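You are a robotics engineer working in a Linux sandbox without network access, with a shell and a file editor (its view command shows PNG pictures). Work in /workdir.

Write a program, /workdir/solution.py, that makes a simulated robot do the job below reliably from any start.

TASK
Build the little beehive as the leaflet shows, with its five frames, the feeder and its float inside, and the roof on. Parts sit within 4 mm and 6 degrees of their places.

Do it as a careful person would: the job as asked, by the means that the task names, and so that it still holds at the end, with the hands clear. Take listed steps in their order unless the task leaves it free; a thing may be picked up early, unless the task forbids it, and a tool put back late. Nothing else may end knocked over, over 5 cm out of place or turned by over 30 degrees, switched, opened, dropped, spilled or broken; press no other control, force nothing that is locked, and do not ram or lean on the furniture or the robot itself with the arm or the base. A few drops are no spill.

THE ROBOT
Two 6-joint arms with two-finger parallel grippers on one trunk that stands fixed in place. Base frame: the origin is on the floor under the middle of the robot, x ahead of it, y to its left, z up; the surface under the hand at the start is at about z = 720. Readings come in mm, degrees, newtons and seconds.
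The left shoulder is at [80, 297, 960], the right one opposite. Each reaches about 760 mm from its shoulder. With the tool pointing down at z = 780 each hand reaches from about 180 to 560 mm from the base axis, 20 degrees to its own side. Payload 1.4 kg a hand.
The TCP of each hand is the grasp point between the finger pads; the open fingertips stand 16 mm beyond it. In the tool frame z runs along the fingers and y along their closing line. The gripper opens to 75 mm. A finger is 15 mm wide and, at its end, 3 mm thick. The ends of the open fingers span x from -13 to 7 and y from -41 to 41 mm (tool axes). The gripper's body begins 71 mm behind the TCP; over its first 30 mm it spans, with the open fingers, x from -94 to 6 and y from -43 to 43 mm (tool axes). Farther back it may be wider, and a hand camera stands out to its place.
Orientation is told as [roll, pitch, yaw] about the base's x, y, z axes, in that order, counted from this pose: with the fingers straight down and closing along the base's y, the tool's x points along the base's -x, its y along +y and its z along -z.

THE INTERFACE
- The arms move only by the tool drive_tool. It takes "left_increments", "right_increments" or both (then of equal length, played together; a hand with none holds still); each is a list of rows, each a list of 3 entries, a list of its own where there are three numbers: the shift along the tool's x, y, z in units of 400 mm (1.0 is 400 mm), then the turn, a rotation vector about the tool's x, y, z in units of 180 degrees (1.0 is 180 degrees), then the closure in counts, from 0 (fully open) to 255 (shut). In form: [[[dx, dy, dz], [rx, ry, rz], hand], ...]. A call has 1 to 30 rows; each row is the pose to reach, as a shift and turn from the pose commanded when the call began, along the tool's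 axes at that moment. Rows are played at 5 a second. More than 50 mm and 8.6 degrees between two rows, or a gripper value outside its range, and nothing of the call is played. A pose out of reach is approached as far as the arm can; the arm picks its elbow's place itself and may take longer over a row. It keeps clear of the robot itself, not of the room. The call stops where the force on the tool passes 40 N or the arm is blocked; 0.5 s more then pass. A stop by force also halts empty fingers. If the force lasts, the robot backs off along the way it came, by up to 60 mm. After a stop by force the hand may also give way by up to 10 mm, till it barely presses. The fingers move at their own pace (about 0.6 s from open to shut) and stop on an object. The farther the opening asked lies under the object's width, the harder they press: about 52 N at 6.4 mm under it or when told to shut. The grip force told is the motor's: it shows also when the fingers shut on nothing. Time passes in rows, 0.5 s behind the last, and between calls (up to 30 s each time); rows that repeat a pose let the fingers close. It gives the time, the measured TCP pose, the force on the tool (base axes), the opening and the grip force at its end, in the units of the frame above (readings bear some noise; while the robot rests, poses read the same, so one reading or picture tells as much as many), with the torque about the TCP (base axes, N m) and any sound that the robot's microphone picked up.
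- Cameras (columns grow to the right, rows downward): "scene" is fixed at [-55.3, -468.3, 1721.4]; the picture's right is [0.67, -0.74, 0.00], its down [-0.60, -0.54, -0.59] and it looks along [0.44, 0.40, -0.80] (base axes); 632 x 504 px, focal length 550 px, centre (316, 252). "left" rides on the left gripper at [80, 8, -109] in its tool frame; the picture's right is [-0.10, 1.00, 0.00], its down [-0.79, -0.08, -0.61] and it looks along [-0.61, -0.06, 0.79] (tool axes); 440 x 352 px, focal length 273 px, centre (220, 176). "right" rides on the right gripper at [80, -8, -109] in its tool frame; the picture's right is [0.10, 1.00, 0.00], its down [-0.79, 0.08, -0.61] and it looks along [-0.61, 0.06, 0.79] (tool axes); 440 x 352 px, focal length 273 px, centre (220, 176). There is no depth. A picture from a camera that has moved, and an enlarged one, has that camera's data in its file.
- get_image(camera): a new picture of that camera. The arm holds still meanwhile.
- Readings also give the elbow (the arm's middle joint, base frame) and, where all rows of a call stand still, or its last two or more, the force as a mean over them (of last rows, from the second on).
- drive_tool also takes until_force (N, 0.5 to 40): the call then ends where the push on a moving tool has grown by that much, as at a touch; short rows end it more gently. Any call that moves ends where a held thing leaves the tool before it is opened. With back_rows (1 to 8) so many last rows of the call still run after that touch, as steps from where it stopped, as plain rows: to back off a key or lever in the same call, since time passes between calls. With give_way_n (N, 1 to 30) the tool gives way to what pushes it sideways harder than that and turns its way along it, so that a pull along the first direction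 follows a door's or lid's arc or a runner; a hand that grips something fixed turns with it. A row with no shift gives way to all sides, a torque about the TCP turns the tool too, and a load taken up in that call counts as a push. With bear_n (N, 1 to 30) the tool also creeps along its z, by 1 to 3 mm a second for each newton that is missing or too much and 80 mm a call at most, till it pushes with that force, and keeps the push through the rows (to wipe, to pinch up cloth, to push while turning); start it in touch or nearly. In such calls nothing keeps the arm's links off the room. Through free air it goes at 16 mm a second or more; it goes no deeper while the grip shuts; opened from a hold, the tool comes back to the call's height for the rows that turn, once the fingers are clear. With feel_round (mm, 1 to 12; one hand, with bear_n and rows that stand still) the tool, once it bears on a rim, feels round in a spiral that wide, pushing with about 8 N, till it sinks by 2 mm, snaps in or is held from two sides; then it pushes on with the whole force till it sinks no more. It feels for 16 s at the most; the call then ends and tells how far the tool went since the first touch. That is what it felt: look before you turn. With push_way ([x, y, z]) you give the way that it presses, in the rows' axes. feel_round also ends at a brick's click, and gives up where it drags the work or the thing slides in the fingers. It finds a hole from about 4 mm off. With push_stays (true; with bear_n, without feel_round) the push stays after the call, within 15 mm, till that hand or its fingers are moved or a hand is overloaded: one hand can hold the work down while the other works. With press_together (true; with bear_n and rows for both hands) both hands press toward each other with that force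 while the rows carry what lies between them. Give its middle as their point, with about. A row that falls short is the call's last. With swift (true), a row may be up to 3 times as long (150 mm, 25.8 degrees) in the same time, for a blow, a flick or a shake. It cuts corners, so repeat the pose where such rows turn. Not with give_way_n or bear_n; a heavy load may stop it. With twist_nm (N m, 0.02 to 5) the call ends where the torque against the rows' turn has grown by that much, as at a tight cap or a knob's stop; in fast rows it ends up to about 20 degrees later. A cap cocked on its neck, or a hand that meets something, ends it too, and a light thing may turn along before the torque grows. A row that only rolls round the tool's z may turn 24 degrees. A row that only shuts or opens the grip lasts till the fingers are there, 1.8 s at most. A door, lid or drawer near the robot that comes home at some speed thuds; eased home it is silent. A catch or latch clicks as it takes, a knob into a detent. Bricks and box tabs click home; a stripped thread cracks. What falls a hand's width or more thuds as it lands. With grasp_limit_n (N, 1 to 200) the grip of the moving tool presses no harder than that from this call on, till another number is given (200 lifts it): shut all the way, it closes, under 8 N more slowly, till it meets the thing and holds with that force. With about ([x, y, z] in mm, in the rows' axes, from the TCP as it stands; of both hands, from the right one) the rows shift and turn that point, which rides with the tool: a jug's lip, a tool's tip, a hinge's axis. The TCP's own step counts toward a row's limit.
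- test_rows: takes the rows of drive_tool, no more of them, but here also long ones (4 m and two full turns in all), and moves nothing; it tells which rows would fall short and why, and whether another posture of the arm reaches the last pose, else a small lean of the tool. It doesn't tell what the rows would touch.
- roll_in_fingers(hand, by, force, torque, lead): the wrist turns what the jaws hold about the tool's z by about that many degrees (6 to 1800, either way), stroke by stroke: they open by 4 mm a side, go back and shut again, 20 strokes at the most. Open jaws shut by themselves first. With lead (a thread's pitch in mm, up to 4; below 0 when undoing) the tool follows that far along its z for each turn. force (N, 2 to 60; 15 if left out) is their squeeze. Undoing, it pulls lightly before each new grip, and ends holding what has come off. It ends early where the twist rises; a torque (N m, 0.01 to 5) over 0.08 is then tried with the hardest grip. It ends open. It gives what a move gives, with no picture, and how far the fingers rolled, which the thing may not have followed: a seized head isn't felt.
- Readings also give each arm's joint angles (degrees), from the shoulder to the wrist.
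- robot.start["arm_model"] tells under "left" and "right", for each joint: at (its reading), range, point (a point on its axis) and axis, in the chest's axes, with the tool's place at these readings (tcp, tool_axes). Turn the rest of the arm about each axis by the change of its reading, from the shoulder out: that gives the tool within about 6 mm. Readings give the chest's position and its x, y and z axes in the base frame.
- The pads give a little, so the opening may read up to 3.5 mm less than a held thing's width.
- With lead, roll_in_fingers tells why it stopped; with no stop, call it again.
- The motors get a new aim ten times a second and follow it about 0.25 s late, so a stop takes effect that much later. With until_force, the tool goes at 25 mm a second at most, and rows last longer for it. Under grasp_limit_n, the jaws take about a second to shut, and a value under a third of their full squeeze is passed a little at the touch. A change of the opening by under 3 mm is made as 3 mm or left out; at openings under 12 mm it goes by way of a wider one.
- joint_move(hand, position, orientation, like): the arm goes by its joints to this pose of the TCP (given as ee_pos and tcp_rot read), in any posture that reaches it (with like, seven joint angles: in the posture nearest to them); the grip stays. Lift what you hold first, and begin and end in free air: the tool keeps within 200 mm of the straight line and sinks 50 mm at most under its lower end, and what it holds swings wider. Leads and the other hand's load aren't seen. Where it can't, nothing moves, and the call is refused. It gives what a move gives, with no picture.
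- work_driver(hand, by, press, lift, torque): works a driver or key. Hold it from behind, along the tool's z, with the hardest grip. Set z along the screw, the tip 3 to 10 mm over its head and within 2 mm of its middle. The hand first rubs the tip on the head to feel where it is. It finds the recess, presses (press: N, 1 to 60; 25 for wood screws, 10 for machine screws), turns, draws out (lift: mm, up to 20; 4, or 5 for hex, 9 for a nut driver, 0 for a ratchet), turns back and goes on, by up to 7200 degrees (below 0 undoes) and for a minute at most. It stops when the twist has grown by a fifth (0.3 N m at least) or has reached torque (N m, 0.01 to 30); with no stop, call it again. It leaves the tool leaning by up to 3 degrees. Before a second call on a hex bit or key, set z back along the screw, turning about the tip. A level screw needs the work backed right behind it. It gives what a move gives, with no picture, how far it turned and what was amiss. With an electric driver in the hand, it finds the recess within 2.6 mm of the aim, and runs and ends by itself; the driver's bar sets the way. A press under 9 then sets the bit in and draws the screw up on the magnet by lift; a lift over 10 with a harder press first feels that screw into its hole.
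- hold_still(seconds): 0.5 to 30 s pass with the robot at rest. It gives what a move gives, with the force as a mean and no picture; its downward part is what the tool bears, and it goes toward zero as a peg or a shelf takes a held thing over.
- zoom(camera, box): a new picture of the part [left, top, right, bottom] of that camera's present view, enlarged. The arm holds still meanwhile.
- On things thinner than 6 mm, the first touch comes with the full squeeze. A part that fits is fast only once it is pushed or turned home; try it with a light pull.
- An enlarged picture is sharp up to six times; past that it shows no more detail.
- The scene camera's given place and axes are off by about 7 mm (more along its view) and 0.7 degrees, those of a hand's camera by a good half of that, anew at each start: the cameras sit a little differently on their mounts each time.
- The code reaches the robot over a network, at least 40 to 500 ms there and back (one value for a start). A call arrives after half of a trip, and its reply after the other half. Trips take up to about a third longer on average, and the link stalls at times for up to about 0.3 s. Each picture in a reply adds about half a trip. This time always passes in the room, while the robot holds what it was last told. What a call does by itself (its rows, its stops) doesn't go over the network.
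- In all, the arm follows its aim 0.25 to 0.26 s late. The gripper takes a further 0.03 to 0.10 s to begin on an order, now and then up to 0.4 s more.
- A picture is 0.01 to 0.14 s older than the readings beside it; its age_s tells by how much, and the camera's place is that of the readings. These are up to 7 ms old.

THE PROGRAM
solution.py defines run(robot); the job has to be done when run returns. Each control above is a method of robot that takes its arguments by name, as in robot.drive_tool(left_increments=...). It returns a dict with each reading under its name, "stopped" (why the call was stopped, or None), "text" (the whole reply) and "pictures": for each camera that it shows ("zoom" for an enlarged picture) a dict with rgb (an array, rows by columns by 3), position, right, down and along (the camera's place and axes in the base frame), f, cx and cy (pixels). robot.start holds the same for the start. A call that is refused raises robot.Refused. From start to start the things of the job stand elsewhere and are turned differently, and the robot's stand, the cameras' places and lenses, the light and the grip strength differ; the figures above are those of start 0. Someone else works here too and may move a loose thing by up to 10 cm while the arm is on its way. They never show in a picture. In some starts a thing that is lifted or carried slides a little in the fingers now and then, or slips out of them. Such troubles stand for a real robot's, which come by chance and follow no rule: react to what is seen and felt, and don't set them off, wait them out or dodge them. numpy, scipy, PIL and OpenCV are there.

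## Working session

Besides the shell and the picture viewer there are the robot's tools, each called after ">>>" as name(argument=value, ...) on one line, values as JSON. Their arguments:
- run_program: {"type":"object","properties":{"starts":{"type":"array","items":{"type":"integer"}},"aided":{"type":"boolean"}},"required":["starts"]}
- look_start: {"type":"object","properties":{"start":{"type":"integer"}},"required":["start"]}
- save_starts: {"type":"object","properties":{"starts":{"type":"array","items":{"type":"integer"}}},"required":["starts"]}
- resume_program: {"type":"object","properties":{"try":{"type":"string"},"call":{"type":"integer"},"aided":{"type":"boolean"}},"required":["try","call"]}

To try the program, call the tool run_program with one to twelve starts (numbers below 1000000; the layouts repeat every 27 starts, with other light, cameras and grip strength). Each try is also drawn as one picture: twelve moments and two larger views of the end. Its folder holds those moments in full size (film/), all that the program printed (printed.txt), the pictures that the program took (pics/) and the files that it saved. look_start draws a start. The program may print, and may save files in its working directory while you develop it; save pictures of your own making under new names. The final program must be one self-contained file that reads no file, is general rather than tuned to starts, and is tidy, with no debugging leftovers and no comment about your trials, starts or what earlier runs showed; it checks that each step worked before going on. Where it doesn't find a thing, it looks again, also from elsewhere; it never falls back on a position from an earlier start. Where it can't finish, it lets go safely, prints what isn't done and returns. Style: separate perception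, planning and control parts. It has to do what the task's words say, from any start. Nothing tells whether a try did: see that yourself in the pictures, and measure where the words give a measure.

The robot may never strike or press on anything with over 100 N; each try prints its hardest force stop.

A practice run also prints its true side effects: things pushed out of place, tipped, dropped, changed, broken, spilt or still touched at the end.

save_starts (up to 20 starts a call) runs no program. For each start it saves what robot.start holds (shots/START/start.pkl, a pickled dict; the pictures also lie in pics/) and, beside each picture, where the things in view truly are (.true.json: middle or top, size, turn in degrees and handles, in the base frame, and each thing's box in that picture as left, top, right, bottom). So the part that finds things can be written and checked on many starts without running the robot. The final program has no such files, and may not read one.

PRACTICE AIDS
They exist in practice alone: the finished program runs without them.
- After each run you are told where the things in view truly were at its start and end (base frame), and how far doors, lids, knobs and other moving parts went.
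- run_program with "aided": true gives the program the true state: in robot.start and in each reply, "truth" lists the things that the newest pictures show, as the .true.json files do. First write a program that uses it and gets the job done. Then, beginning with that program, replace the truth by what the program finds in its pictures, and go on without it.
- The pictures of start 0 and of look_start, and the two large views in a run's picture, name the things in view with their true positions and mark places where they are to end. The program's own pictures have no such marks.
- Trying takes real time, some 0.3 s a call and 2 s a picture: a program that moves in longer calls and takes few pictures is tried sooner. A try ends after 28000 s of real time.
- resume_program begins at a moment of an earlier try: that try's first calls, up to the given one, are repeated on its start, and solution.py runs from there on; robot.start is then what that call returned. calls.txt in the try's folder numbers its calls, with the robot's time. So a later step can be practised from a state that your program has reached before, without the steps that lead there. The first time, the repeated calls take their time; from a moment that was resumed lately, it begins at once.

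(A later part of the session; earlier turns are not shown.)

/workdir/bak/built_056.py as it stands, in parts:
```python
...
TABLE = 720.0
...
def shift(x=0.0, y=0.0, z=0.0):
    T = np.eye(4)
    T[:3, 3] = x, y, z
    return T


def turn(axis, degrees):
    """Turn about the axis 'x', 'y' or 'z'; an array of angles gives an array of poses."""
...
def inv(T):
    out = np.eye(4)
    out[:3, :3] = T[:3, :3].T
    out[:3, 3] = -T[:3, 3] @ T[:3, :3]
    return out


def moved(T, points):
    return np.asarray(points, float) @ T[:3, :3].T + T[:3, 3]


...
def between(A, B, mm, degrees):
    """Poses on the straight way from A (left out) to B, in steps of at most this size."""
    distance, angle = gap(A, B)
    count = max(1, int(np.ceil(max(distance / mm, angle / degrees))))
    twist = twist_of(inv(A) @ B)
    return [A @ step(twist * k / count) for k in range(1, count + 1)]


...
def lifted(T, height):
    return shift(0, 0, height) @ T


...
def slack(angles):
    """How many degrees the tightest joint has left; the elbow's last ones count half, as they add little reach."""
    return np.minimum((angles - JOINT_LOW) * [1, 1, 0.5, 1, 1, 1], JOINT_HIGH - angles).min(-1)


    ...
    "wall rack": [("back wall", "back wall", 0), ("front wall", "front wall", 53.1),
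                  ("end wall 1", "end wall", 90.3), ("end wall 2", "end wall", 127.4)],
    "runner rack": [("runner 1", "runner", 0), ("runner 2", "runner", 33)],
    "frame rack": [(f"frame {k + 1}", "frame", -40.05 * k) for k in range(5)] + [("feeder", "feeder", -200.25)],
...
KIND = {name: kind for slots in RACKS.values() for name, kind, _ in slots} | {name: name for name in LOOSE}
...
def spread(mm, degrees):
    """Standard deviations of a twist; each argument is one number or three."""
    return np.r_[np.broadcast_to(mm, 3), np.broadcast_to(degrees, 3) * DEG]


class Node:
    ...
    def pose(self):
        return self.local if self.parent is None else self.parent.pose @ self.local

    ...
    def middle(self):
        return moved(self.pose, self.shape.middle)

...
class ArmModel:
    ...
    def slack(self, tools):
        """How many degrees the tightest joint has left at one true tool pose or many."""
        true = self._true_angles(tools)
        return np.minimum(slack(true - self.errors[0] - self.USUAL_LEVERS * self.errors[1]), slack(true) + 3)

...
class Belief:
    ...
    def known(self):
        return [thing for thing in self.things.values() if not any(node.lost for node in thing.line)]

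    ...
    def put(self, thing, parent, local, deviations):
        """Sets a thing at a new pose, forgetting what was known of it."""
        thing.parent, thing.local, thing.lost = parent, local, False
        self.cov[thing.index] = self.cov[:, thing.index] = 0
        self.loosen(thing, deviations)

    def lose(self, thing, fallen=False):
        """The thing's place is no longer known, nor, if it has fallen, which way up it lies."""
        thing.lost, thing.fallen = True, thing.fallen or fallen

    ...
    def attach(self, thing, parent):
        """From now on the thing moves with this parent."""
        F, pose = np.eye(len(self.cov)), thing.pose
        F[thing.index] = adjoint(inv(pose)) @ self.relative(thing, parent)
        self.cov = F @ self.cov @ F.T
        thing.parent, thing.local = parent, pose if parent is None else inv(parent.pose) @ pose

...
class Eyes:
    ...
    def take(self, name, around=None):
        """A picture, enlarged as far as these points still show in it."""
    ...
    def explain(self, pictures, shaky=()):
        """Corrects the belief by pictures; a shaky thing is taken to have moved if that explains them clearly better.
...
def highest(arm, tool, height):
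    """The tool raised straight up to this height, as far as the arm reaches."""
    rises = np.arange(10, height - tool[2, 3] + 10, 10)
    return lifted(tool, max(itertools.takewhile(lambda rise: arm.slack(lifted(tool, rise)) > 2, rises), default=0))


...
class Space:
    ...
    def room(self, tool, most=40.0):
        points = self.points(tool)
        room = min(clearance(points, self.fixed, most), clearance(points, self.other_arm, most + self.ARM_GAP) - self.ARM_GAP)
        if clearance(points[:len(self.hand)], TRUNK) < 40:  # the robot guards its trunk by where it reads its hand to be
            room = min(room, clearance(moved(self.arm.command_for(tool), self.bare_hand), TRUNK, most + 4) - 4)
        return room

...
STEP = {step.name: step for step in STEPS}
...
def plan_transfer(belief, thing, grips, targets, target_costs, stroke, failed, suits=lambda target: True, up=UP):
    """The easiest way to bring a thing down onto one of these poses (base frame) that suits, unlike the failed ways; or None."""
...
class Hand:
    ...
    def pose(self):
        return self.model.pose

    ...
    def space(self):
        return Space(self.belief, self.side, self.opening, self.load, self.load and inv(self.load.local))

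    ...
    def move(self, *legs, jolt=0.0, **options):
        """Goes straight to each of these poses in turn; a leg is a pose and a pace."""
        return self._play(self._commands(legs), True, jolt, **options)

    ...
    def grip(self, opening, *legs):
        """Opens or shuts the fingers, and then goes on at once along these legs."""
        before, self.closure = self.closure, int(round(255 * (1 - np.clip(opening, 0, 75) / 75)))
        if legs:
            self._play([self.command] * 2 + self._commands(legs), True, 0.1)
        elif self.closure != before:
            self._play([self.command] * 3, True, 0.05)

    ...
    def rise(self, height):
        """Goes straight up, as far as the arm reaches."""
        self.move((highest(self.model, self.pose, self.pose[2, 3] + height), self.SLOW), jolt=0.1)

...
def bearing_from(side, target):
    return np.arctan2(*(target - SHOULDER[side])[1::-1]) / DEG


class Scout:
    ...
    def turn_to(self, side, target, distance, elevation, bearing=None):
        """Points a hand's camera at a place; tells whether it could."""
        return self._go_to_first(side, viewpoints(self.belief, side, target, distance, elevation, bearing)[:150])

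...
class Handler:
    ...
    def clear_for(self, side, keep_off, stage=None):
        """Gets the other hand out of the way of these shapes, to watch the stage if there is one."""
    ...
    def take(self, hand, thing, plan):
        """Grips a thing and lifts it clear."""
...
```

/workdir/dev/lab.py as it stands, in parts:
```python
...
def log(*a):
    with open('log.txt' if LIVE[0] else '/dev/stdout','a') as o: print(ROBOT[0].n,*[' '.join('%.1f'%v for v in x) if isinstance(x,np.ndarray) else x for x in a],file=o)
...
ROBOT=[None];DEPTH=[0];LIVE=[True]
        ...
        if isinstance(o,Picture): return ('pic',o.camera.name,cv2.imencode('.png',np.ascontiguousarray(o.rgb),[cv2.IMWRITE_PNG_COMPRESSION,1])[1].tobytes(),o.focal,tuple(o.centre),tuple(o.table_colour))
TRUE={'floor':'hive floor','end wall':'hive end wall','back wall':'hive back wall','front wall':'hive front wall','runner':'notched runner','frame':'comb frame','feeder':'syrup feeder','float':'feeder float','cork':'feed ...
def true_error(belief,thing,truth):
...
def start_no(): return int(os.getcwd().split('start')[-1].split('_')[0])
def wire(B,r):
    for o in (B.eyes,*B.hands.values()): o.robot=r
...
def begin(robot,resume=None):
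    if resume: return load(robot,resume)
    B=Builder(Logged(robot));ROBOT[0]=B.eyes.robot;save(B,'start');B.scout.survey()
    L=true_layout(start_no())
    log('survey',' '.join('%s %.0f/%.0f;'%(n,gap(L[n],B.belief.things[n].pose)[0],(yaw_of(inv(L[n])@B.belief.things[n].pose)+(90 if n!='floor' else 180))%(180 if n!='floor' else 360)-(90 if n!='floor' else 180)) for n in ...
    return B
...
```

```bash
cd /workdir; cat src/m5_search.py
```

```text
from m4_track import *

# ======================================================================================
# Perception 3: taking pictures, and searching them for things whose place isn't known
# ======================================================================================


def table_colour(picture, robot_shapes):
    """The colour of the commonest light pixels that are a little warmer than the robot's grey."""
    pixels = picture.pixels(4).reshape(-1, 2)
    greys = picture.colours(pixels)[picture.cast(robot_shapes, pixels)[1] >= 0, :2]
    hue = np.median(np.r_[greys, [(0.04, -0.05)]], axis=0) + (0.03, -0.07)
    colours = colour_features(cv2.GaussianBlur(picture.rgb, (0, 0), 1.5)).reshape(-1, 3)
    colours = colours[colours[:, 2] > np.percentile(colours[:, 2], 35)]
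    for radius in (0.1, 0.06, 0.04):
        distance = np.linalg.norm(colours[:, :2] - hue, axis=1)
        near = colours[distance <= max(radius, np.percentile(distance, 2))]
        hue = np.median(near[:, :2], axis=0)
    return np.median(near, axis=0)


def within_work(spots):
    return (spots[..., 0] > 140) & (spots[..., 0] < 720) & (np.abs(spots[..., 1]) < 950)


class Search:
    """Looks for a group of shapes on the table by comparing drawings of it with a picture's colours."""

    def __init__(self, picture, group, known):
        self.picture, self.group = picture, group
        corners = np.concatenate([moved(T, shape.corners) for shape, T in group])
        self.corners = np.array(list(itertools.product(*zip(corners.min(0), corners.max(0)))))
        self.middle, self.length = self.corners.mean(0), np.ptp(corners, axis=0).max()
        axis = picture.rays(picture.size[None] / 2)[0]
        self.scale = picture.focal * max(-axis[2], 0.5) / (picture.camera.pose[2, 3] - TABLE)
        self.spacing = int(np.clip(self.length * self.scale / 45, 1, 8))
        small = picture.shrunk(self.spacing)
        colours = colour_features(cv2.GaussianBlur(small.rgb, (0, 0), 0.5)) - picture.table_colour
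        coarse = max(1, 4 // self.spacing)
        pixels = small.pixels(coarse)
        covered = small.cast(known, pixels.reshape(-1, 2))[1].reshape(pixels.shape[:2]) >= 0
        covered = cv2.resize(covered.astype(np.uint8), tuple(small.size), interpolation=cv2.INTER_NEAREST)
        self.free = 1 - cv2.dilate(covered, np.ones((3, 3))).astype(np.float32)
        table = likeness(colours, MATERIAL["table"])
        self.foreign = (1 - table) * self.free
        materials = {m for shape, _ in group for m in shape.material} - {MATERIAL["white"]}  # white is too like the table
        self.evidence = {m: (2 * likeness(colours, m) - 1 - table) * self.free for m in materials}
        self.alike = np.maximum(np.max(list(self.evidence.values()), axis=0), 0)
        self.small = small

    def _spot(self, uv):
        """The place at the group's middle height that shows at these pixels."""
        origin, rays = self.small.camera.pose[:3, 3], self.small.rays(uv)
        return origin + rays * ((TABLE + self.middle[2] - origin[2]) / np.minimum(rays[:, 2:], -0.05))

    def seeds(self, material, count):
        """Places with much of this material around them."""
        width = self.length * self.scale / self.spacing
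        heat = cv2.GaussianBlur(np.maximum(self.evidence[material], 0), (0, 0), width / 7).ravel()
        spots = self._spot(self.small.pixels(1).reshape(-1, 2))
        heat = heat * within_work(spots)
        for _ in range(count):
            if heat.max() < 0.06:
                return
            spot = spots[heat.argmax()]
            heat = heat * (np.linalg.norm(spots - spot, axis=1) > max(0.45 * self.length, 25))
            yield spot

    def _pose(self, spot, yaw):
        return on_table(*spot[:2], yaw) @ shift(-self.middle[0], -self.middle[1], 0)

    def compare(self, spot, yaw, leeway):
        """Score, best place within leeway (a share of the length), and the share of the group in view."""
        T = self._pose(spot, yaw)
        outline = self.small.project(moved(T, self.corners))[0]
        low, high = np.floor(outline.min(0)).astype(int) - 6, np.ceil(outline.max(0)).astype(int) + 6
        if (high - low).max() > 200:
            return -np.inf, spot, 0.0
        pixels = self.small.pixels(1, low, high)
        _, owner, material, _ = self.small.cast([(shape, T @ local) for shape, local in self.group], pixels.reshape(-1, 2))
        inside, material = (owner >= 0).reshape(pixels.shape[:2]), material.reshape(pixels.shape[:2])
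        around = (cv2.dilate(inside.astype(np.uint8), np.ones((5, 5))) > 0) & ~inside
        reach = max(1, int(leeway * (high - low).max()))
        window = self.small.pixels(1, low - reach, high + reach).astype(np.float32) - 0.5

        def total(image, mask):
            return cv2.matchTemplate(cv2.remap(image, window, None, cv2.INTER_NEAREST), mask.astype(np.float32), cv2.TM_CCORR)

        score = sum(total(image, inside & (material == m)) for m, image in self.evidence.items()) - 0.7 * total(self.alike, around)
        if self.length < 100:
            farther = cv2.dilate(inside.astype(np.uint8), np.ones((11, 11))) > (inside | around)
            score -= total(self.foreign, farther) * inside.sum() / max(farther.sum(), 1)
        row, column = np.unravel_index(score.argmax(), score.shape)
        found = self._spot(self.small.project(spot)[0][None] + [column - reach, row - reach])[0]
        telling = inside & (material != MATERIAL["white"])
        area = max(telling.sum(), 1)
        return score.max() / area, found, total(self.free, telling)[row, column] / area

    def best_near(self, spot, yaws):
        """Score, share in view and pose of the best fit near this place, for each good yaw."""
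        results = sorted(((*self.compare(spot, yaw, 0.3), yaw) for yaw in yaws), key=lambda r: -r[0])
        for _, spot, _, yaw in results[:3]:
            for turn_by in (5, 2.5) if len(yaws) > 1 else (0, 0):
                score, spot, share, yaw = max(((*self.compare(spot, a, 0.08), a) for a in {yaw - turn_by, yaw, yaw + turn_by}), key=lambda r: r[0])
            yield score, share, self._pose(spot, yaw)


# For the search: a thing's telling material and the yaws that look different. A thing is sought
# only when those of the stages before it are found, since it could be mistaken for a part of them.
LOOKS = {
    "wall rack": ("blue", [0]), "frame rack": ("pine", [0]), "floor": ("wood", range(0, 360, 15)),
    "roof": ("felt", range(0, 180, 15)), "runner rack": ("wood", [0]), "crown board": ("pine", range(0, 180, 15)),
    "entrance block": ("red", range(0, 180, 15)), "float": ("pine", range(0, 180, 10)), "cork": ("cork", [0]),
}
STAGES = (("wall rack", "frame rack", "floor"), ("roof", "runner rack", "crown board"), SMALL)


def surrounds(thing, margin):
    """Points that enclose a thing with a margin."""
    return np.concatenate([thing.corners + margin * np.array(way) for way in ((1, 1, 0), (-1, -1, 0), (1, -1, -1), (-1, 1, 0))])


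class Eyes:
    # How far a thing may have gone unnoticed and still be followed: on the table, and in the fingers.
    NUDGE, SLIP = spread((7, 7, 0), (0, 0, 4)), spread((6, 0.2, 6), (0.3, 7, 0.3))
    LEVEL = spread((0, 0, 0.1), (0.03, 0.03, 0))
    ALONG_AXES = [shift(*far * way) for far in (-84, -62, -40, -20, 20, 40, 62, 84) for way in np.eye(2)]

    def __init__(self, robot, belief):
        self.robot, self.belief = robot, belief
        self.lenses = robot.start["pictures"]
        self.table_colours = dict.fromkeys(self.lenses, 0.0)
        for name, lens in self.lenses.items():
            self.table_colours[name] = table_colour(self.picture_from(name, lens), belief.robot_shapes() + TRUNK[:1])

    def picture_from(self, name, data):
        return Picture(self.belief.cameras[name], data["rgb"], data["f"], (data["cx"], data["cy"]), self.table_colours[name])

    def take(self, name, around=None):
        """A picture, enlarged as far as these points still show in it."""
        whole = self.picture_from(name, self.lenses[name])
        if around is not None:
            uv = np.clip(whole.project(around)[0], 0, whole.size)
            share = max(((np.ptp(uv, axis=0) + 12) / whole.size).max(), 1 / 5)
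            if share < 0.85:
                low = np.clip((uv.min(0) + uv.max(0) - whole.size * share) / 2, 0, whole.size * (1 - share))
                box = [float(edge) for edge in (*low, *(low + whole.size * share))]
                return self.picture_from(name, self.robot.zoom(camera=name, box=box)["pictures"]["zoom"])
        return self.picture_from(name, self.robot.get_image(camera=name)["pictures"][name])

    def _fit(self, pictures):
        """Fits the pictures; things that don't show where they are believed to be get no say."""
        before = self.belief.snapshot()
        fit = Fit(self.belief, pictures)
        doubtful = fit.found.sum(0) < 0.3 * fit.count.sum(0)
        if fit.count[:, doubtful].sum() <= 12:
            return fit
        self.belief.restore(before)
        return Fit(self.belief, pictures, list(itertools.compress(fit.things, doubtful)))

    def loosen(self, thing, share):
        """Allows for a share of a nudge or, if the thing is held, of a slip."""
        if isinstance(thing.parent, ArmModel):
            self.belief.loosen(thing, share * self.SLIP, inv(thing.local) @ shift(0, 0, 8))
        elif thing.parent is None:
            self.belief.loosen(thing, share * self.NUDGE)

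    def _fit_moved(self, pictures, thing, before, local):
        """Fits the pictures anew with a thing at about this pose; gives the fit and the belief before and after it."""
        self.belief.restore(before)
        thing.local = local
        self.loosen(thing, 1.0)
        loosened = self.belief.snapshot()
        return self._fit(pictures), loosened, self.belief.snapshot()

    def explain(self, pictures, shaky=()):
        """Corrects the belief by pictures; a shaky thing is taken to have moved if that explains them clearly better.

        A thing on the bench that has gone far along one of its axes still matches by some edges, so it is tried along them too.
        """
        before = self.belief.snapshot()
        sight = self._fit(pictures)
        for thing, (poor, offsets) in itertools.product(shaky, ((0.72, [np.eye(4)]), (0.66, self.ALONG_AXES))):
            family, local, after = self.belief.family(thing), thing.local, self.belief.snapshot()
            share, count = sight.seen(family)
            if count < 10 or share >= poor or (len(offsets) > 1 and not (thing.parent is None and share > 0.3)):
                continue
            trials = [self._fit_moved(pictures, thing, before, local @ offset) for offset in offsets]
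            other, loosened, fitted = max(trials, key=lambda trial: trial[0].evidence(family))
            if other.shows(family) and other.seen(family)[0] > share + 0.12 + 3 / count and other.seen(family)[1] > 0.6 * count:
                log("moved", thing.name, len(offsets), "%.2f/%d ->" % (share, count), "%.2f/%d" % other.seen(family))
                sight, before, after = other, loosened, fitted
            self.belief.restore(after)
        return sight

    def settle_front(self, picture, thing):
        """Turns a nearly symmetric thing round if the picture suits that better."""
        before, results = self.belief.snapshot(), []
        for _ in range(2):
            trial = self.belief.snapshot()
            results.append(self._fit([picture]).evidence([thing]))
            self.belief.restore(trial)
            self.belief.reframe(thing, thing.shape, turn("z", 180))
        self.belief.restore(before)
        log("front", np.array(results))
        if results[1] > results[0] + 5:
            self.belief.reframe(thing, thing.shape, turn("z", 180))

    def choose(self, pictures, thing, guesses):
        """Sets a thing at the guess (parent, local pose, deviations) that the pictures bear out best, the first if in doubt.

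        Tells whether it shows there, and whether it is clearly at none of the later guesses.
        """
        before, results = self.belief.snapshot(), []
        for k, guess in enumerate(guesses):
            self.belief.restore(before)
            self.belief.put(thing, *guess)
            fit = self._fit(pictures)
            share, count = fit.seen([thing])
            singles = [fit.seen([thing], single) for single in range(len(pictures))]
            share = min([share] + [part + 0.25 for part, samples in singles if samples >= 30])  # no picture may flatly deny it
            results.append(((share - 0.4) * count * (0.85 if k else 1) - 2 * (k > 0), share, count, self.belief.snapshot()))
        log("choose", thing.name, *["%.2f/%d" % r[1:3] for r in results])
        _, share, count, best = max(results, key=lambda result: result[0])
        self.belief.restore(best)
        return share > 0.42 and count >= 10, all(share < 0.42 and count >= 10 for _, share, count, _ in results[1:])

    def measure_platform(self):
        """Only the fixed camera sees the edge of the robot's platform clearly enough."""
        platform = self.belief.things["platform"]
        platform.shape = PLATFORM_EDGE
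        self.look("scene")
        platform.shape = PLATFORM

    def look(self, name, shaky=()):
        return self.explain([self.take(name)], shaky)

    def _try_pose(self, picture, thing, pose):
        """Sets a thing on the table, on the line of sight to this pose, and fits the picture."""
        self.belief.put(thing, None, pose, spread((40, 40, 0), (0, 0, 0.1 if thing.name in RACKS else 4)) + self.LEVEL)
        frame = shift(*thing.shape.middle)
        frame[:3, :3] = pose[:3, :3].T @ picture.camera.pose[:3, :3]
        self.belief.observe(thing, picture.camera, inv(picture.camera.pose) @ pose, spread((4, 4, np.inf), np.inf), frame)
        return Fit(self.belief, [picture])

    def _guesses(self, picture, thing, shape):
        """The best few poses, with their scores, at which a picture shows the colours of a thing that has this shape."""
        material, yaws = LOOKS[thing.name]
        group = [(shape if member is thing else member.shape, inv(thing.pose) @ member.pose) for member in self.belief.family(thing)]
        search = Search(picture, group, [(other.shape, other.pose) for other in self.belief.known()] + self.belief.robot_shapes())
        guesses = [guess for spot in search.seeds(MATERIAL[material], 4)
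                   for guess in search.best_near(spot, range(0, 360, 15) if isinstance(shape, Toppled) else yaws)]
        guesses = [(score, shape, pose) for score, share, pose in guesses if share > 0.6 and score > 0.25 * share and within_work(pose[:3, 3])]
        return sorted(guesses, key=lambda guess: -guess[0])[:4]

    def find(self, picture, thing):
        """Searches a picture for a lost thing; puts it where it shows, if its edges bear that out."""
        family = self.belief.family(thing)
        shapes = [shape for name, shape in SHAPES.items() if name.startswith(thing.name)] if thing.fallen else [thing.shape]
        guesses = [guess for shape in shapes for guess in self._guesses(picture, thing, shape)]
        if len(family) > 1 and thing.name not in RACKS:
            guesses.append((0.3, thing.shape, thing.pose))  # the hive may only have been hidden
        before = best = self.belief.snapshot()
        best_rating = 0
        for score, shape, pose in guesses:
            self.belief.restore(before)
            thing.shape = shape
            support, count = self._try_pose(picture, thing, pose).seen(family)
            log("rest", thing.name, shape.bounds[1].round(), "%.2f %.2f/%d" % (score, support, count), tw(thing.local)) if thing.fallen else None
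            if support > 0.55 and count >= 8 and support + score > best_rating:
                best, best_rating = self.belief.snapshot(), support + score
        self.belief.restore(best)
        return not thing.lost
```

```bash
cd /workdir; cat src/m4_track.py
```

```text
from m3_belief import *

# ======================================================================================
# Perception 2: tracking. The shapes' edges are laid over a picture, matched to edges of the
# right colours, and the belief is corrected by what is left between them.
# ======================================================================================


def colour_features(rgb):
    r, g, b = np.moveaxis(np.log(rgb.astype(np.float32) + 12), -1, 0)
    return np.stack([r - g, b - g, (r + g + b) / 3], -1)


def sample(image, uv):
    flat = (uv.reshape(len(uv), -1, 2) - 0.5).astype(np.float32)
    values = cv2.remap(image, flat[..., 0], flat[..., 1], cv2.INTER_LINEAR, borderMode=cv2.BORDER_REPLICATE)
    return values.reshape(uv.shape[:-1] + image.shape[2:])


def cast(shapes, origin, rays):
    """For each ray: how far it gets, which shape it hits (-1: none), the material, and 1 if a side face."""
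    depth = np.where(rays[:, 2] < -1e-3, (TABLE - 2 - origin[2]) / np.minimum(rays[:, 2], -1e-3), 1e5)
    owner, material, side = np.full(len(rays), -1), np.zeros(len(rays), int), np.zeros(len(rays), int)
    for k, (shape, T) in enumerate(shapes):
        shape, T = shape.boxed(T)
        start, inverse = (origin - T[:3, 3]) @ T[:3, :3], 1 / (T[:3, :3].T @ rays.T + 1e-12)
        a, b = (shape.bounds - start)[..., None] * inverse
        leave = np.maximum(a, b).min(0)
        near = np.nonzero((np.minimum(a, b).max(0) < np.minimum(leave, depth)) & (leave > 0))[0]
        if not len(near):
            continue
        a, b = ((corner - start).T[..., None] * inverse[:, None, near] for corner in (shape.low, shape.high))
        enter = np.minimum(a, b)
        reach = enter.max(0)
        reach[(reach > np.maximum(a, b).min(0)) | (reach < 0)] = 1e9
        box, column = reach.argmin(0), np.arange(len(near))
        closer = reach[box, column] < depth[near]
        hit, box, column = near[closer], box[closer], column[closer]
        depth[hit], owner[hit], material[hit] = reach[box, column], k, shape.material[box]
        side[hit] = np.abs(T[2, enter[:, box, column].argmax(0)]) < 0.6
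    return depth, owner, material, side


class Picture:
    """A picture with its camera, which may be shrunk for coarse work."""

    def __init__(self, camera, rgb, focal, centre, table_colour):
        self.camera, self.rgb, self.focal, self.centre = camera, rgb, focal, np.array(centre, float)
        self.size = np.array(rgb.shape[1::-1])
        self.table_colour = table_colour
        self.smooth = cv2.GaussianBlur(rgb.astype(np.float32), (0, 0), 0.7)

    def shrunk(self, factor):
        width, height = self.size // factor
        small = cv2.resize(self.rgb[:height * factor, :width * factor], (width, height), interpolation=cv2.INTER_AREA)
        return self if factor == 1 else Picture(self.camera, small, self.focal / factor, self.centre / factor, self.table_colour)

    def colours(self, uv):
        return colour_features(sample(self.smooth, uv)) - self.table_colour

    def project(self, points):
        local = moved(inv(self.camera.pose), points)
        depth = np.maximum(local[..., 2], 1e-3)
        return self.centre + self.focal * local[..., :2] / depth[..., None], depth

    def inside(self, uv, margin=0):
        return ((uv > margin) & (uv < self.size - margin)).all(-1)

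    def rays(self, uv):
        """Rays through pixels, scaled so that the way along them is the depth."""
        return np.c_[(uv - self.centre) / self.focal, np.ones(len(uv))] @ self.camera.pose[:3, :3].T

    def cast(self, shapes, uv):
        return cast(shapes, self.camera.pose[:3, 3], self.rays(uv))

    def pixels(self, spacing, low=(0, 0), high=None):
        high = self.size if high is None else high
        return np.stack(np.meshgrid(*(np.arange(a + spacing / 2, b, spacing) for a, b in zip(low, high))), -1)


def colour_misfit(colours, material, side):
    """Squared distance in hue from a material, in units of its spread, which is wider in the shade.

    Gloss changes how rich a colour shows, so some of that is forgiven.
    """
    expected = COLOUR[material, side]
    hue = expected[..., :2]
    richness = np.clip((colours[..., :2] * hue).sum(-1) / ((hue ** 2).sum(-1) + 1e-6), 0.8, 1.35)
    shade = 1 + 1.6 * np.maximum(np.minimum(expected[..., 2], -0.5) - 0.15 - colours[..., 2], 0)
    return ((colours[..., :2] - richness[..., None] * hue) ** 2).sum(-1) / (COLOUR_SPREAD[material] * shade) ** 2


def likeness(colours, material):
    """From 0 to 1: how well each colour suits a material, in the light or in the shade."""
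    misfit = np.minimum(colour_misfit(colours, material, 0), colour_misfit(colours, material, 1))
    top, side = COLOUR[material, :, 2]
    misfit += (np.maximum(np.maximum(colours[..., 2] - top - 0.2, side - 0.45 - colours[..., 2]), 0) / 0.15) ** 2
    return 1 / (1 + 0.04 * np.exp(np.minimum(misfit, 40) / 2))


class Edges:
    """The edge samples that should show in a picture, and the edges found across each of them."""

    SPACING, ASIDE, REACH = 5.0, 1.8, 13

    def __init__(self, picture, things, shapes):
        self.picture = picture
        columns = [self._samples(k, thing) for k, thing in enumerate(things)]
        self.thing, self.edge, self.points, self.uv, self.depth, self.normal = (np.concatenate(c) for c in zip(*columns))
        self.keep(picture.cast(shapes, self.uv)[0] > self.depth - 1.2)
        sides = [picture.cast(shapes, self.uv + sign * self.ASIDE * self.normal) for sign in (-1, 1)]
        owner, self.material, self.side = (np.stack([s[k] for s in sides], 1) for k in (1, 2, 3))
        contrast = np.diff(COLOUR[self.material, self.side], axis=1)[:, 0]
        self.keep((owner == self.thing[:, None]).any(1) & (self.material != MATERIAL["robot"]).all(1)
                  & ((np.abs(contrast).max(1) > 0.12) | (owner < 0).any(1)))
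        if len(self.uv):
            self._find_candidates()

    def keep(self, mask):
        for name, value in vars(self).items():
            if isinstance(value, np.ndarray):
                setattr(self, name, value[mask])

    def _samples(self, k, thing):
        shape, T = thing.shape, thing.pose
        points = moved(T, shape.points)
        uv, depth = self.picture.project(points)
        along = self.picture.project(points + SAMPLE_STEP * shape.along @ T[:3, :3].T)[0] - uv
        length = np.linalg.norm(along, axis=1) + 1e-9
        shown = (depth > 30) & self.picture.inside(uv, 5) & (points[:, 2] > TABLE + 2)
        chosen = shown & (np.diff(np.cumsum(np.minimum(length, self.SPACING) * shown) // self.SPACING, prepend=0) > 0)
        normal = (along / length[:, None])[:, ::-1] * [1, -1]
        return np.full(chosen.sum(), k), (shape.edge + 1000 * k)[chosen], points[chosen], uv[chosen], depth[chosen], normal[chosen]

    def _find_candidates(self):
        """Across each sample: where the picture has edges, and how well the colours on both sides fit."""
        across = np.arange(-self.REACH - 2, self.REACH + 2.1, 0.5)
        along = self.normal[:, ::-1] * [-1, 1]
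        uv = self.uv[:, None] + across[:, None] * self.normal[:, None]
        profile = sum(sample(self.picture.smooth, uv + d * along[:, None]) for d in (-1.5, 0, 1.5)) / 3
        slope = np.linalg.norm(profile[:, 2:] - profile[:, :-2], axis=2)
        before, middle, after = slope[:, 2:-4], slope[:, 3:-3], slope[:, 4:-2]
        strength = middle / (profile[:, 4:-4].mean(2) + 25)
        peak = (middle > before) & (middle >= after) & (strength > 0.025)
        self.offsets = across[4:-4] + 0.25 * (before - after) / np.minimum(before - 2 * middle + after, -1e-6) * peak
        colours = colour_features(profile) - self.picture.table_colour
        both = colours[:, :-8], colours[:, 8:]
        fit = peak * np.minimum(strength / 0.07, 1)
        for k, colour in enumerate(both):
            material, side = self.material[:, k, None], self.side[:, k, None]
            fit = fit * np.maximum(np.exp(-colour_misfit(colour, material, side) / 5), np.where(material == 0, 0.3, 0.01))
        expected = np.diff(COLOUR[self.material, self.side][..., 2], axis=1)
        self.fit = fit * np.maximum(np.exp(-((both[1] - both[0])[..., 2] - expected) ** 2 / 0.5), 0.15)

    def gradient(self):
        """How each sample moves across its edge (pixels) with a twist of its thing in the base frame."""
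        C, picture = self.picture.camera.pose, self.picture
        local = np.c_[self.normal * picture.focal, -((self.uv - picture.centre) * self.normal).sum(1)]
        way = local / self.depth[:, None] @ C[:3, :3].T
        return np.c_[way, np.cross(self.points, way)]

    def match(self, expected, window):
        """The likeliest offset of each sample's edge near the expected one, and the trust in it."""
        weights = self.fit * np.exp(-0.5 * ((self.offsets - expected[:, None]) / window[:, None]) ** 2)
        total = weights.sum(1)
        return (weights * self.offsets).sum(1) / (total + 1e-9), total / (total + 0.06)


class View:
    """One picture's part in a round of fitting: its edge samples as linear functions of the belief."""

    SHAPE_ERROR = 0.2

    def __init__(self, belief, picture, things, others, widest):
        self.edges = edges = Edges(picture, things, [(thing.shape, thing.pose) for thing in things] + others)
        shown, column = np.unique(edges.thing, return_inverse=True)
        self.D = np.concatenate([belief.relative(things[k], picture.camera) for k in shown] + [np.zeros((0, len(belief.cov)))])
        self.A = np.zeros((len(edges.uv), len(self.D)))
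        np.put_along_axis(self.A, 6 * column[:, None] + np.arange(6), edges.gradient(), 1)
        vague = np.sqrt(np.maximum(((self.A @ (self.D @ belief.cov @ self.D.T)) * self.A).sum(1), 0))
        blur = self.SHAPE_ERROR * picture.focal / edges.depth
        self.least = np.hypot(0.72, blur)
        self.window = np.maximum(np.clip(1.5 * vague + 1, 1, min(widest, 7)), self.least)
        self.shared = (0.25 ** 2 + blur ** 2) / 2

    def pull(self, twists, trust):
        """The information and the pull of the edges that match once the things have moved by these twists."""
        offsets, matched = self.edges.match(self.A @ twists, self.window)
        variance = self.window ** 2 / 2 + np.bincount(self.edges.edge, matched)[self.edges.edge] * self.shared
        weighted = self.A.T * (trust[self.edges.thing] * matched / variance)
        self.window = np.maximum(self.window * 0.76, self.least)
        return weighted @ self.A, weighted @ offsets

    def tally(self, twists, count):
        """For each thing: how many samples found their edge, and how many there are."""
        matched = self.edges.match(self.A @ twists, np.maximum(self.window, 1.15 * self.least))[1]
        return np.bincount(self.edges.thing, matched, count), np.bincount(self.edges.thing, minlength=count)


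class Fit:
    """Corrects the belief by pictures: from shrunk ones and wide windows, where it is vague, down to the full ones."""

    def __init__(self, belief, pictures, ignored=()):
        self.belief, self.pictures, self.things = belief, pictures, belief.known()
        self.others = belief.robot_shapes()
        self.trust = np.array([thing not in ignored for thing in self.things])
        self.change, self.gain = np.zeros(len(belief.cov)), None
        self.found, self.count = np.zeros((2, len(pictures), len(self.things)))
        reach = np.array([self._vagueness(picture) for picture in pictures])
        for _ in range(6 if self.things else 0):
            factor = np.clip(np.ceil(reach / 6), 1, 4).astype(int)
            last = reach.max() < 1.6 and self.gain is not None
            self._round([picture.shrunk(f) for picture, f in zip(pictures, factor)], reach / factor)
            reach = np.minimum(reach / 2.2, np.where(factor == 1, 1.5, 6.0 * (factor - 1)))
            if last or self.gain is None:
                break
        if self.gain is not None:
            D, K = self.gain
            B = belief.cov @ D.T
            belief.cov -= B @ ((K + K.T) / 2) @ B.T
        for k, j in zip(*np.nonzero(self.count)):
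            if self.things[j].name in SMALL:
                self.found[k, j] *= self._filled(pictures[k], j)

    def _filled(self, picture, j):
        """From 0 to 1: whether a small thing's colour fills its outline and ends there, since its few edges could be anything's."""
        thing = self.things[j]
        outline = picture.project(thing.corners)[0]
        margin = 0.25 * np.ptp(outline, axis=0).min() + 3
        low, high = np.clip([outline.min(0) - margin, outline.max(0) + margin], 0, picture.size)
        spacing = max(1.0, np.sqrt(np.prod(high - low)) / 40)
        pixels = picture.pixels(spacing, low, high)
        if pixels.size < 50:
            return 1.0
        owner = picture.cast([(other.shape, other.pose) for other in self.things] + self.others, pixels.reshape(-1, 2))[1].reshape(pixels.shape[:2])
        away = spacing * cv2.distanceTransform((owner != j).astype(np.uint8), cv2.DIST_L2, 3)
        alike = likeness(picture.colours(pixels), thing.shape.material[0])
        inside, around = alike[owner == j], alike[(owner < 0) & (away > 2) & (away < margin) & (thing.parent is None)]
        return np.clip((inside.sum() + 1) / (len(inside) + 1) - 2 * around.sum() / (len(around) + 1), 0, 0.4) / 0.4

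    def _vagueness(self, picture):
        """How far (pixels) the vaguest thing in view may show from where it is believed to be."""
        worst = 0.0
        for thing in self.things:
            middle = thing.middle
            uv, depth = picture.project(middle)
            if picture.inside(uv, -60) and depth > 30:
                A = picture.camera.pose[:3, :2].T @ adjoint(shift(*-middle))[:3] @ self.belief.relative(thing, picture.camera)
                worst = max(worst, np.sqrt(np.diag(A @ self.belief.cov @ A.T).max()) * picture.focal / depth)
        return 1.5 * worst + 1

    def _round(self, pictures, widest):
        views = {k: View(self.belief, picture, self.things, self.others, widest[k]) for k, picture in enumerate(pictures)}
        views = {k: view for k, view in views.items() if len(view.A) >= 6}
        if not views:
            return
        D = np.concatenate([view.D for view in views.values()])
        S, cuts = D @ self.belief.cov @ D.T, np.cumsum([len(view.D) for view in views.values()])[:-1]
        done, twists = D @ self.change, np.zeros(len(D))
        for _ in range(9):
            blocks, pulls = zip(*(view.pull(part, self.trust) for view, part in zip(views.values(), np.split(twists, cuts))))
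            H = linalg.block_diag(*blocks)
            system = np.eye(len(D)) + H @ S
            pull = np.linalg.solve(system, np.concatenate(pulls) + H @ done)
            twists = S @ pull - done
        for (k, view), part in zip(views.items(), np.split(twists, cuts)):
            self.found[k], self.count[k] = view.tally(part, len(self.things))
        change = self.belief.cov @ (D.T @ pull)
        self.belief.correct(change - self.change)
        self.change, self.gain = change, (D, np.linalg.solve(system, H))

    def seen(self, things, pictures=slice(None)):
        """The share of these things' edge samples that found an edge, and how many there were."""
        chosen = [thing in things for thing in self.things]
        count = self.count[pictures, chosen].sum()
        return self.found[pictures, chosen].sum() / max(count, 1), count

    def evidence(self, things):
        """Edges found count for these things' poses, edges missed against them."""
        share, count = self.seen(things)
        return (share - 0.55) * count

    def shows(self, things):
        share, count = self.seen(things)
        return count >= 10 and share >= 0.5

    def denies(self, things):
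        """Whether the things are missing in the pictures as a whole, and no single picture shows them clearly."""
        share, count = self.seen(things)
        singles = [self.seen(things, k) for k in range(len(self.pictures))]
        return count >= 10 and share < 0.5 and not any(count >= 80 and share > 0.65 for share, count in singles)
```

```bash
cd /workdir; sed -n 1,160p src/m1_base.py; grep -n "def \|^class " src/m3_belief.py; sed -n '/def put/,/def loosen_alike/p' src/m3_belief.py; cat dev/topple.py
```

```text
"""Builds the little beehive with two arms.

Parts of this file, in order: geometry, the kit's shapes, perception (belief, tracking, search),
planning, control, and the job itself. Units are mm, degrees (radians in twists) and seconds.
"""
import contextlib
import functools
import itertools

import cv2
import numpy as np
from scipy import linalg, sparse
from scipy.sparse import csgraph

# ======================================================================================
# Geometry: poses are 4x4 matrices, twists are (shift, rotation vector)
# ======================================================================================

TABLE = 720.0
SIDES = ("left", "right")
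DEG = np.pi / 180
UP = np.array([0.0, 0.0, 1.0])


def step(twist):
    T = np.eye(4)
    T[:3, :3] = cv2.Rodrigues(np.array(twist[3:], float))[0]
    T[:3, 3] = twist[:3]
    return T


def step_within(twist, limits):
    return step(np.clip(twist, -limits, limits))


def twist_of(T):
    R = T[:3, :3]
    axis = np.array([R[2, 1] - R[1, 2], R[0, 2] - R[2, 0], R[1, 0] - R[0, 1]]) / 2
    if np.trace(R) < 2.999:
        axis = cv2.Rodrigues(np.ascontiguousarray(R))[0].ravel()
    return np.r_[T[:3, 3], axis]


def shift(x=0.0, y=0.0, z=0.0):
    T = np.eye(4)
    T[:3, 3] = x, y, z
    return T


def turn(axis, degrees):
    """Turn about the axis 'x', 'y' or 'z'; an array of angles gives an array of poses."""
    i, j = {"x": (1, 2), "y": (2, 0), "z": (0, 1)}[axis]
    angle = np.asarray(degrees, float) * DEG
    T = np.tile(np.eye(4), angle.shape + (1, 1))
    T[..., i, i] = T[..., j, j] = np.cos(angle)
    T[..., j, i] = np.sin(angle)
    T[..., i, j] = -np.sin(angle)
    return T


def inv(T):
    out = np.eye(4)
    out[:3, :3] = T[:3, :3].T
    out[:3, 3] = -T[:3, 3] @ T[:3, :3]
    return out


def moved(T, points):
    return np.asarray(points, float) @ T[:3, :3].T + T[:3, 3]


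def adjoint(T):
    """Takes a twist in the axes of T to one in the base frame."""
    R, (x, y, z) = T[:3, :3], T[:3, 3]
    A = np.zeros((6, 6))
    A[:3, :3] = A[3:, 3:] = R
    A[:3, 3:] = np.array([[0, -z, y], [z, 0, -x], [-y, x, 0]]) @ R
    return A


def gap(A, B):
    """Distance (mm) and angle (degrees) between two poses."""
    twist = twist_of(inv(A) @ B)
    return np.linalg.norm(twist[:3]), np.linalg.norm(twist[3:]) / DEG


def between(A, B, mm, degrees):
    """Poses on the straight way from A (left out) to B, in steps of at most this size."""
    distance, angle = gap(A, B)
    count = max(1, int(np.ceil(max(distance / mm, angle / degrees))))
    twist = twist_of(inv(A) @ B)
    return [A @ step(twist * k / count) for k in range(1, count + 1)]


def yaw_of(T):
    return np.arctan2(T[1, 0], T[0, 0]) / DEG


def on_table(x, y, yaw=0.0):
    """A pose on the table; arrays give an array of poses."""
    T = turn("z", yaw)
    T[..., 0, 3], T[..., 1, 3], T[..., 2, 3] = x, y, TABLE
    return T


def lifted(T, height):
    return shift(0, 0, height) @ T


DOWN = turn("y", 180)


def pose_from_reading(position, rpy):
    return shift(*position) @ turn("z", rpy[2]) @ turn("y", rpy[1]) @ turn("x", rpy[0]) @ DOWN


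# The arm: each joint as (offset from the one before, axis); the fingers lie beside the roll axis.
UPPER_ARM, FOREARM, ELBOW_OFFSET, WRIST, HAND, HAND_OFFSET = 264.0, 245.0, 60.0, 73.9, 166.5, 44.0
JOINTS = (((0, 0, 0), "z"), ((20, 0, 0), "y"), ((0, 0, UPPER_ARM), "y"),
          ((-ELBOW_OFFSET, 0, FOREARM), "y"), ((0, 0, WRIST), "x"), ((0, 0, 0), "z"))
SHOULDER = {"left": np.array([60.0, 300.0, 960.0]), "right": np.array([60.0, -300.0, 960.0])}
JOINT_LOW = np.array([-110.0, -88.0, 26.0, -88.0, -88.0, -118.0])
JOINT_HIGH = np.array([110.0, 118.0, 175.0, 88.0, 88.0, 118.0])


def link_poses(base, angles):
    """The poses of the six links and, last, of the tool."""
    poses = [base]
    for (offset, axis), angle in zip(JOINTS, angles):
        poses.append(poses[-1] @ shift(*offset) @ turn(axis, angle))
    return poses[1:] + [poses[-1] @ shift(HAND_OFFSET, 0, HAND)]


def tool_at(side, angles):
    return link_poses(shift(*SHOULDER[side]), angles)[-1]


def joint_angles(side, tool):
    """Joint angles for one tool pose or many; the arm is stretched toward what is out of reach."""
    across, fingers, position = (np.moveaxis(tool[..., :3, k], -1, 0) for k in (0, 2, 3))
    x, y, z = (position[k] - HAND * fingers[k] - HAND_OFFSET * across[k] - SHOULDER[side][k] for k in range(3))
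    pan = np.arctan2(y, x)
    cos, sin = np.cos(pan), np.sin(pan)
    swing = np.arcsin(np.clip(sin * fingers[0] - cos * fingers[1], -1, 1))
    pitch = np.arctan2(cos * fingers[0] + sin * fingers[1], fingers[2]) % (2 * np.pi)
    out = np.hypot(x, y) - JOINTS[1][0][0] - WRIST * np.sin(pitch)
    up = z - WRIST * np.cos(pitch)
    lower = np.hypot(FOREARM, ELBOW_OFFSET)
    bend = np.arccos(np.clip((out ** 2 + up ** 2 - UPPER_ARM ** 2 - lower ** 2) / (2 * UPPER_ARM * lower), -1, 1))
    lift = np.arctan2(out, up) - np.arctan2(lower * np.sin(bend), UPPER_ARM + lower * np.cos(bend))
    elbow = bend + np.arctan2(ELBOW_OFFSET, FOREARM)
    radial, sideways = cos * across[0] + sin * across[1], cos * across[1] - sin * across[0]
    roll = np.arctan2(np.cos(swing) * sideways + np.sin(swing) * (np.sin(pitch) * radial + np.cos(pitch) * across[2]),
                      np.cos(pitch) * radial - np.sin(pitch) * across[2])
    return np.stack([pan, lift, elbow, pitch - lift - elbow, swing, roll], -1) / DEG


def slack(angles):
    """How many degrees the tightest joint has left; the elbow's last ones count half, as they add little reach."""
    return np.minimum((angles - JOINT_LOW) * [1, 1, 0.5, 1, 1, 1], JOINT_HIGH - angles).min(-1)
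9:def spread(mm, degrees):
14:class Node:
17:    def __init__(self, name, shape, parent, local, index):
22:    def pose(self):
26:    def middle(self):
30:    def corners(self):
34:    def line(self):
38:    def jacobian(self, size):
44:class ArmModel:
54:    def __init__(self, belief, side, reading, mount):
63:    def refresh(self):
69:    def _levers(self, angles):
76:    def _true_angles(self, tools):
79:    def command_for(self, tool):
86:    def slack(self, tools):
91:    def jacobian(self, size):
97:    def shapes(self):
101:def camera_pose(picture):
108:def tool_reading(reply, side):
112:class Belief:
115:    def __init__(self, start):
132:    def _pin(self, nodes):
137:    def add_states(self, deviations):
143:    def add_node(self, name, shape, parent, local, deviations):
147:    def known(self):
150:    def family(self, thing):
154:    def put(self, thing, parent, local, deviations):
160:    def lose(self, thing, fallen=False):
164:    def reframe(self, thing, shape, T):
170:    def loosen(self, node, deviations, frame=np.eye(4)):
175:    def loosen_alike(self, things, deviation):
182:    def attach(self, thing, parent):
189:    def correct(self, change):
196:    def snapshot(self):
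200:    def restore(self, snapshot):
208:    def arm_moved(self, side, readings, opening, slow, jolt):
226:    def relative(self, thing, other):
230:    def observe(self, thing, other, expected, deviations, frame=np.eye(4)):
240:    def doubt(self, thing, other):
246:    def robot_shapes(self):
    def put(self, thing, parent, local, deviations):
        """Sets a thing at a new pose, forgetting what was known of it."""
        thing.parent, thing.local, thing.lost = parent, local, False
        self.cov[thing.index] = self.cov[:, thing.index] = 0
        self.loosen(thing, deviations)

    def lose(self, thing, fallen=False):
        """The thing's place is no longer known, nor, if it has fallen, which way up it lies."""
        thing.lost, thing.fallen = True, thing.fallen or fallen

    def reframe(self, thing, shape, T):
        """From now on the thing is counted as this shape, which stands so in its present axes."""
        F = np.eye(len(self.cov))
        F[thing.index, thing.index] = adjoint(inv(T))
        self.cov, thing.shape, thing.local = F @ self.cov @ F.T, shape, thing.local @ T

    def loosen(self, node, deviations, frame=np.eye(4)):
        """The node may have moved by this much along and about a frame that is given in its own axes."""
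        A = adjoint(frame)
        self.cov[node.index, node.index] += A @ np.diag(np.square(deviations)) @ A.T

    def loosen_alike(self, things, deviation):
"drops a small part tipped over, to practise standing it up"
from lab import *
def topple(B,name,tip,height):
    thing,grips=B.things[name],ROUGH_GRIPS[name]
    spots,merits=free_spots(B.belief,thing,B.floor.pose[None],np.arange(0,360,45))
    best=np.argsort(-merits)[:500]
    targets=lifted(spots[best],height)@tip@shift(*-thing.shape.middle)
    plan=plan_transfer(B.belief,thing,grips,targets,-5*merits[best],HOVER,[],up=tip[2,:3])
    log('NOTE topple',name,plan and plan.side)
    if plan is None: return
    B.failed=[];B.take(thing,plan);hand=B.hands[plan.side]
    B.handler.travel(hand,lifted(targets[plan.target],HOVER)@inv(thing.local))
    hand.move((targets[plan.target]@inv(thing.local),hand.SLOW))
    hand.load=None;B.belief.attach(thing,None);hand.grip(75);hand.rise(60)
    B.belief.lose(thing,fallen=True);B.failed=[]
    save(B,'toppled '+name)
    for k in range(3):
        try:
            B.recover();break
        except Trouble as e: log('NOTE trouble',repr(e))
    log('NOTE after',name,thing.shape.bounds[1].round(),tw(thing.local),[(u['centre'],u['yaw'],u['tilt']) for u in ROBOT[0].truth if u['name']==TRUE.get(name,name)][-1:])
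def trial(robot):
    B=begin(robot);k=start_no()
    topple(B,'cork',turn('y',(70,85,60)[k%3]),(24,24,45)[k%3])
    topple(B,'entrance block',(turn('x',55),turn('y',75),turn('x',50))[k%3],(22,46,50)[k%3])
    B.leave();print('done')
def cork_first(B):
    k=start_no()
    if k<216: return
    for tilt in ((70,55,45),(85,60,45),(60,50,40))[k%3]:
        n=ROBOT[0].n;topple(B,'cork',turn('y',tilt),(24,24,45)[k%3])
        if ROBOT[0].n>n: return
```

```bash
cd /workdir; cat > dev/drop.py <<'E'
"lets rack parts fall, to practise finding them and taking them up"
from lab import *
def let_fall(B,name,rng,h=None,d=None,way=None):
    thing,step=B.things[name],STEP[name]
    plan=plan_transfer(B.belief,thing,step.grips,thing.pose[None],np.zeros(1),90,[]) or plan_transfer(B.belief,thing,step.grips,thing.pose[None],np.zeros(1),50,[])
    B.failed=[];B.take(thing,plan);hand=B.hands[plan.side]
    h=rng.uniform(5,90) if h is None else h;d=rng.choice([4,10,20,50,90]) if d is None else d
    if d>12 and 'wall' in name: h=max(h,rng.uniform(0,d*1.5))
    way=(B.floor.middle-thing.middle)[:2] if way is None else np.array(way,float);way=way/np.linalg.norm(way)+rng.normal(size=2)*.4;way*=d/np.linalg.norm(way)
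    up=highest(hand.model,hand.pose,hand.pose[2,3]+h);sp=hand.space()
    for k in (1,.7,.45,.25,.1,0):
        goal=shift(*up[:3,3]+[*way*k,0])@turn('z',k*rng.normal()*(3+d/5))@turn('x',k*rng.normal()*3)@shift(*-up[:3,3])@up
        if hand.model.slack(goal)>0 and all(sp.room(T,3)>1 for T in between(up,goal,8,3)): break
    hand.move((up,hand.FAST),(goal,hand.SLOW));log('NOTE fall',name,'h %.0f d %.0f'%(up[2,3]-plan.way[1][2,3],d*k))
    load,hand.load=hand.load,None;hand.grip(hand.opening+9);hand.rise(25);hand.grip(0);hand.load=load
    B.belief.put(thing,hand.model,inv(hand.pose)@lifted(thing.pose,-25),spread(1,1));B.failed=[]
    return hand
def record(B,hand,k):
    thing,hand.load=hand.load,None;B.belief.attach(thing,None);B.belief.lose(thing);held=thing.pose
    near=np.r_[thing.middle[:2],TABLE+40];B.handler.clear_for(hand.side,());hand.grip(75);hand.rise(40);views=[];truth=[]
    for elevation,aside in ((80,0),(50,60),(50,-60)):
        if B.scout.turn_to(hand.side,near,380,elevation,bearing_from(hand.side,near)+aside):
            P=[B.eyes.take(hand.side),B.eyes.take('scene',near+170*np.array([[1,1,.3],[-1,-1,-.3],[1,-1,0],[-1,1,0]]))]
            B.eyes.explain(P);truth+=ROBOT[0].truth;wire(B,None);views.append(pickle.dumps((B,P)));wire(B,ROBOT[0])
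    T=[u for u in truth if u['name']==TRUE.get(KIND[thing.name],thing.name)];known=[t.middle for t in B.belief.known() if KIND.get(t.name)==KIND[thing.name]]
    T=[u for u in T if all(np.linalg.norm(u['centre']-m)>7 for m in known)]
    log('NOTE lies',thing.name,thing.middle,T[-1:] and [T[-1][k] for k in('centre','yaw','tilt')])
    pickle.dump((thing.name,hand.side,held,views,T[-1:]),open('fall%d.pkl'%k,'wb'))
    if T and np.linalg.norm(T[-1]['centre']-moved(B.homes[thing][0].pose@B.homes[thing][1],thing.shape.middle))<9: B.belief.put(thing,*B.homes[thing],spread(2,2))
def gather(robot):
    B=begin(robot);n=start_no();rng=np.random.default_rng(n)
    for k,name in enumerate((('runner 1','runner 2')[n%2],('end wall 1','end wall 2','back wall','front wall','end wall 2')[n%5],('feeder','frame 1','frame 3')[n%3])):
        try: record(B,let_fall(B,name,rng,way=(0,-1) if name=='feeder' else None),k)
        except Exception: log(traceback.format_exc())
    print('done')
E
cat > solution.py <<'E'
import sys; sys.path.insert(0,'/workdir/dev')
from drop import *
def run(robot): gather(robot)
E
df -h /workdir | tail -1; du -sh runs
```

```text
/dev/vda        252G   30G   52G  37% /
28G	runs
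```

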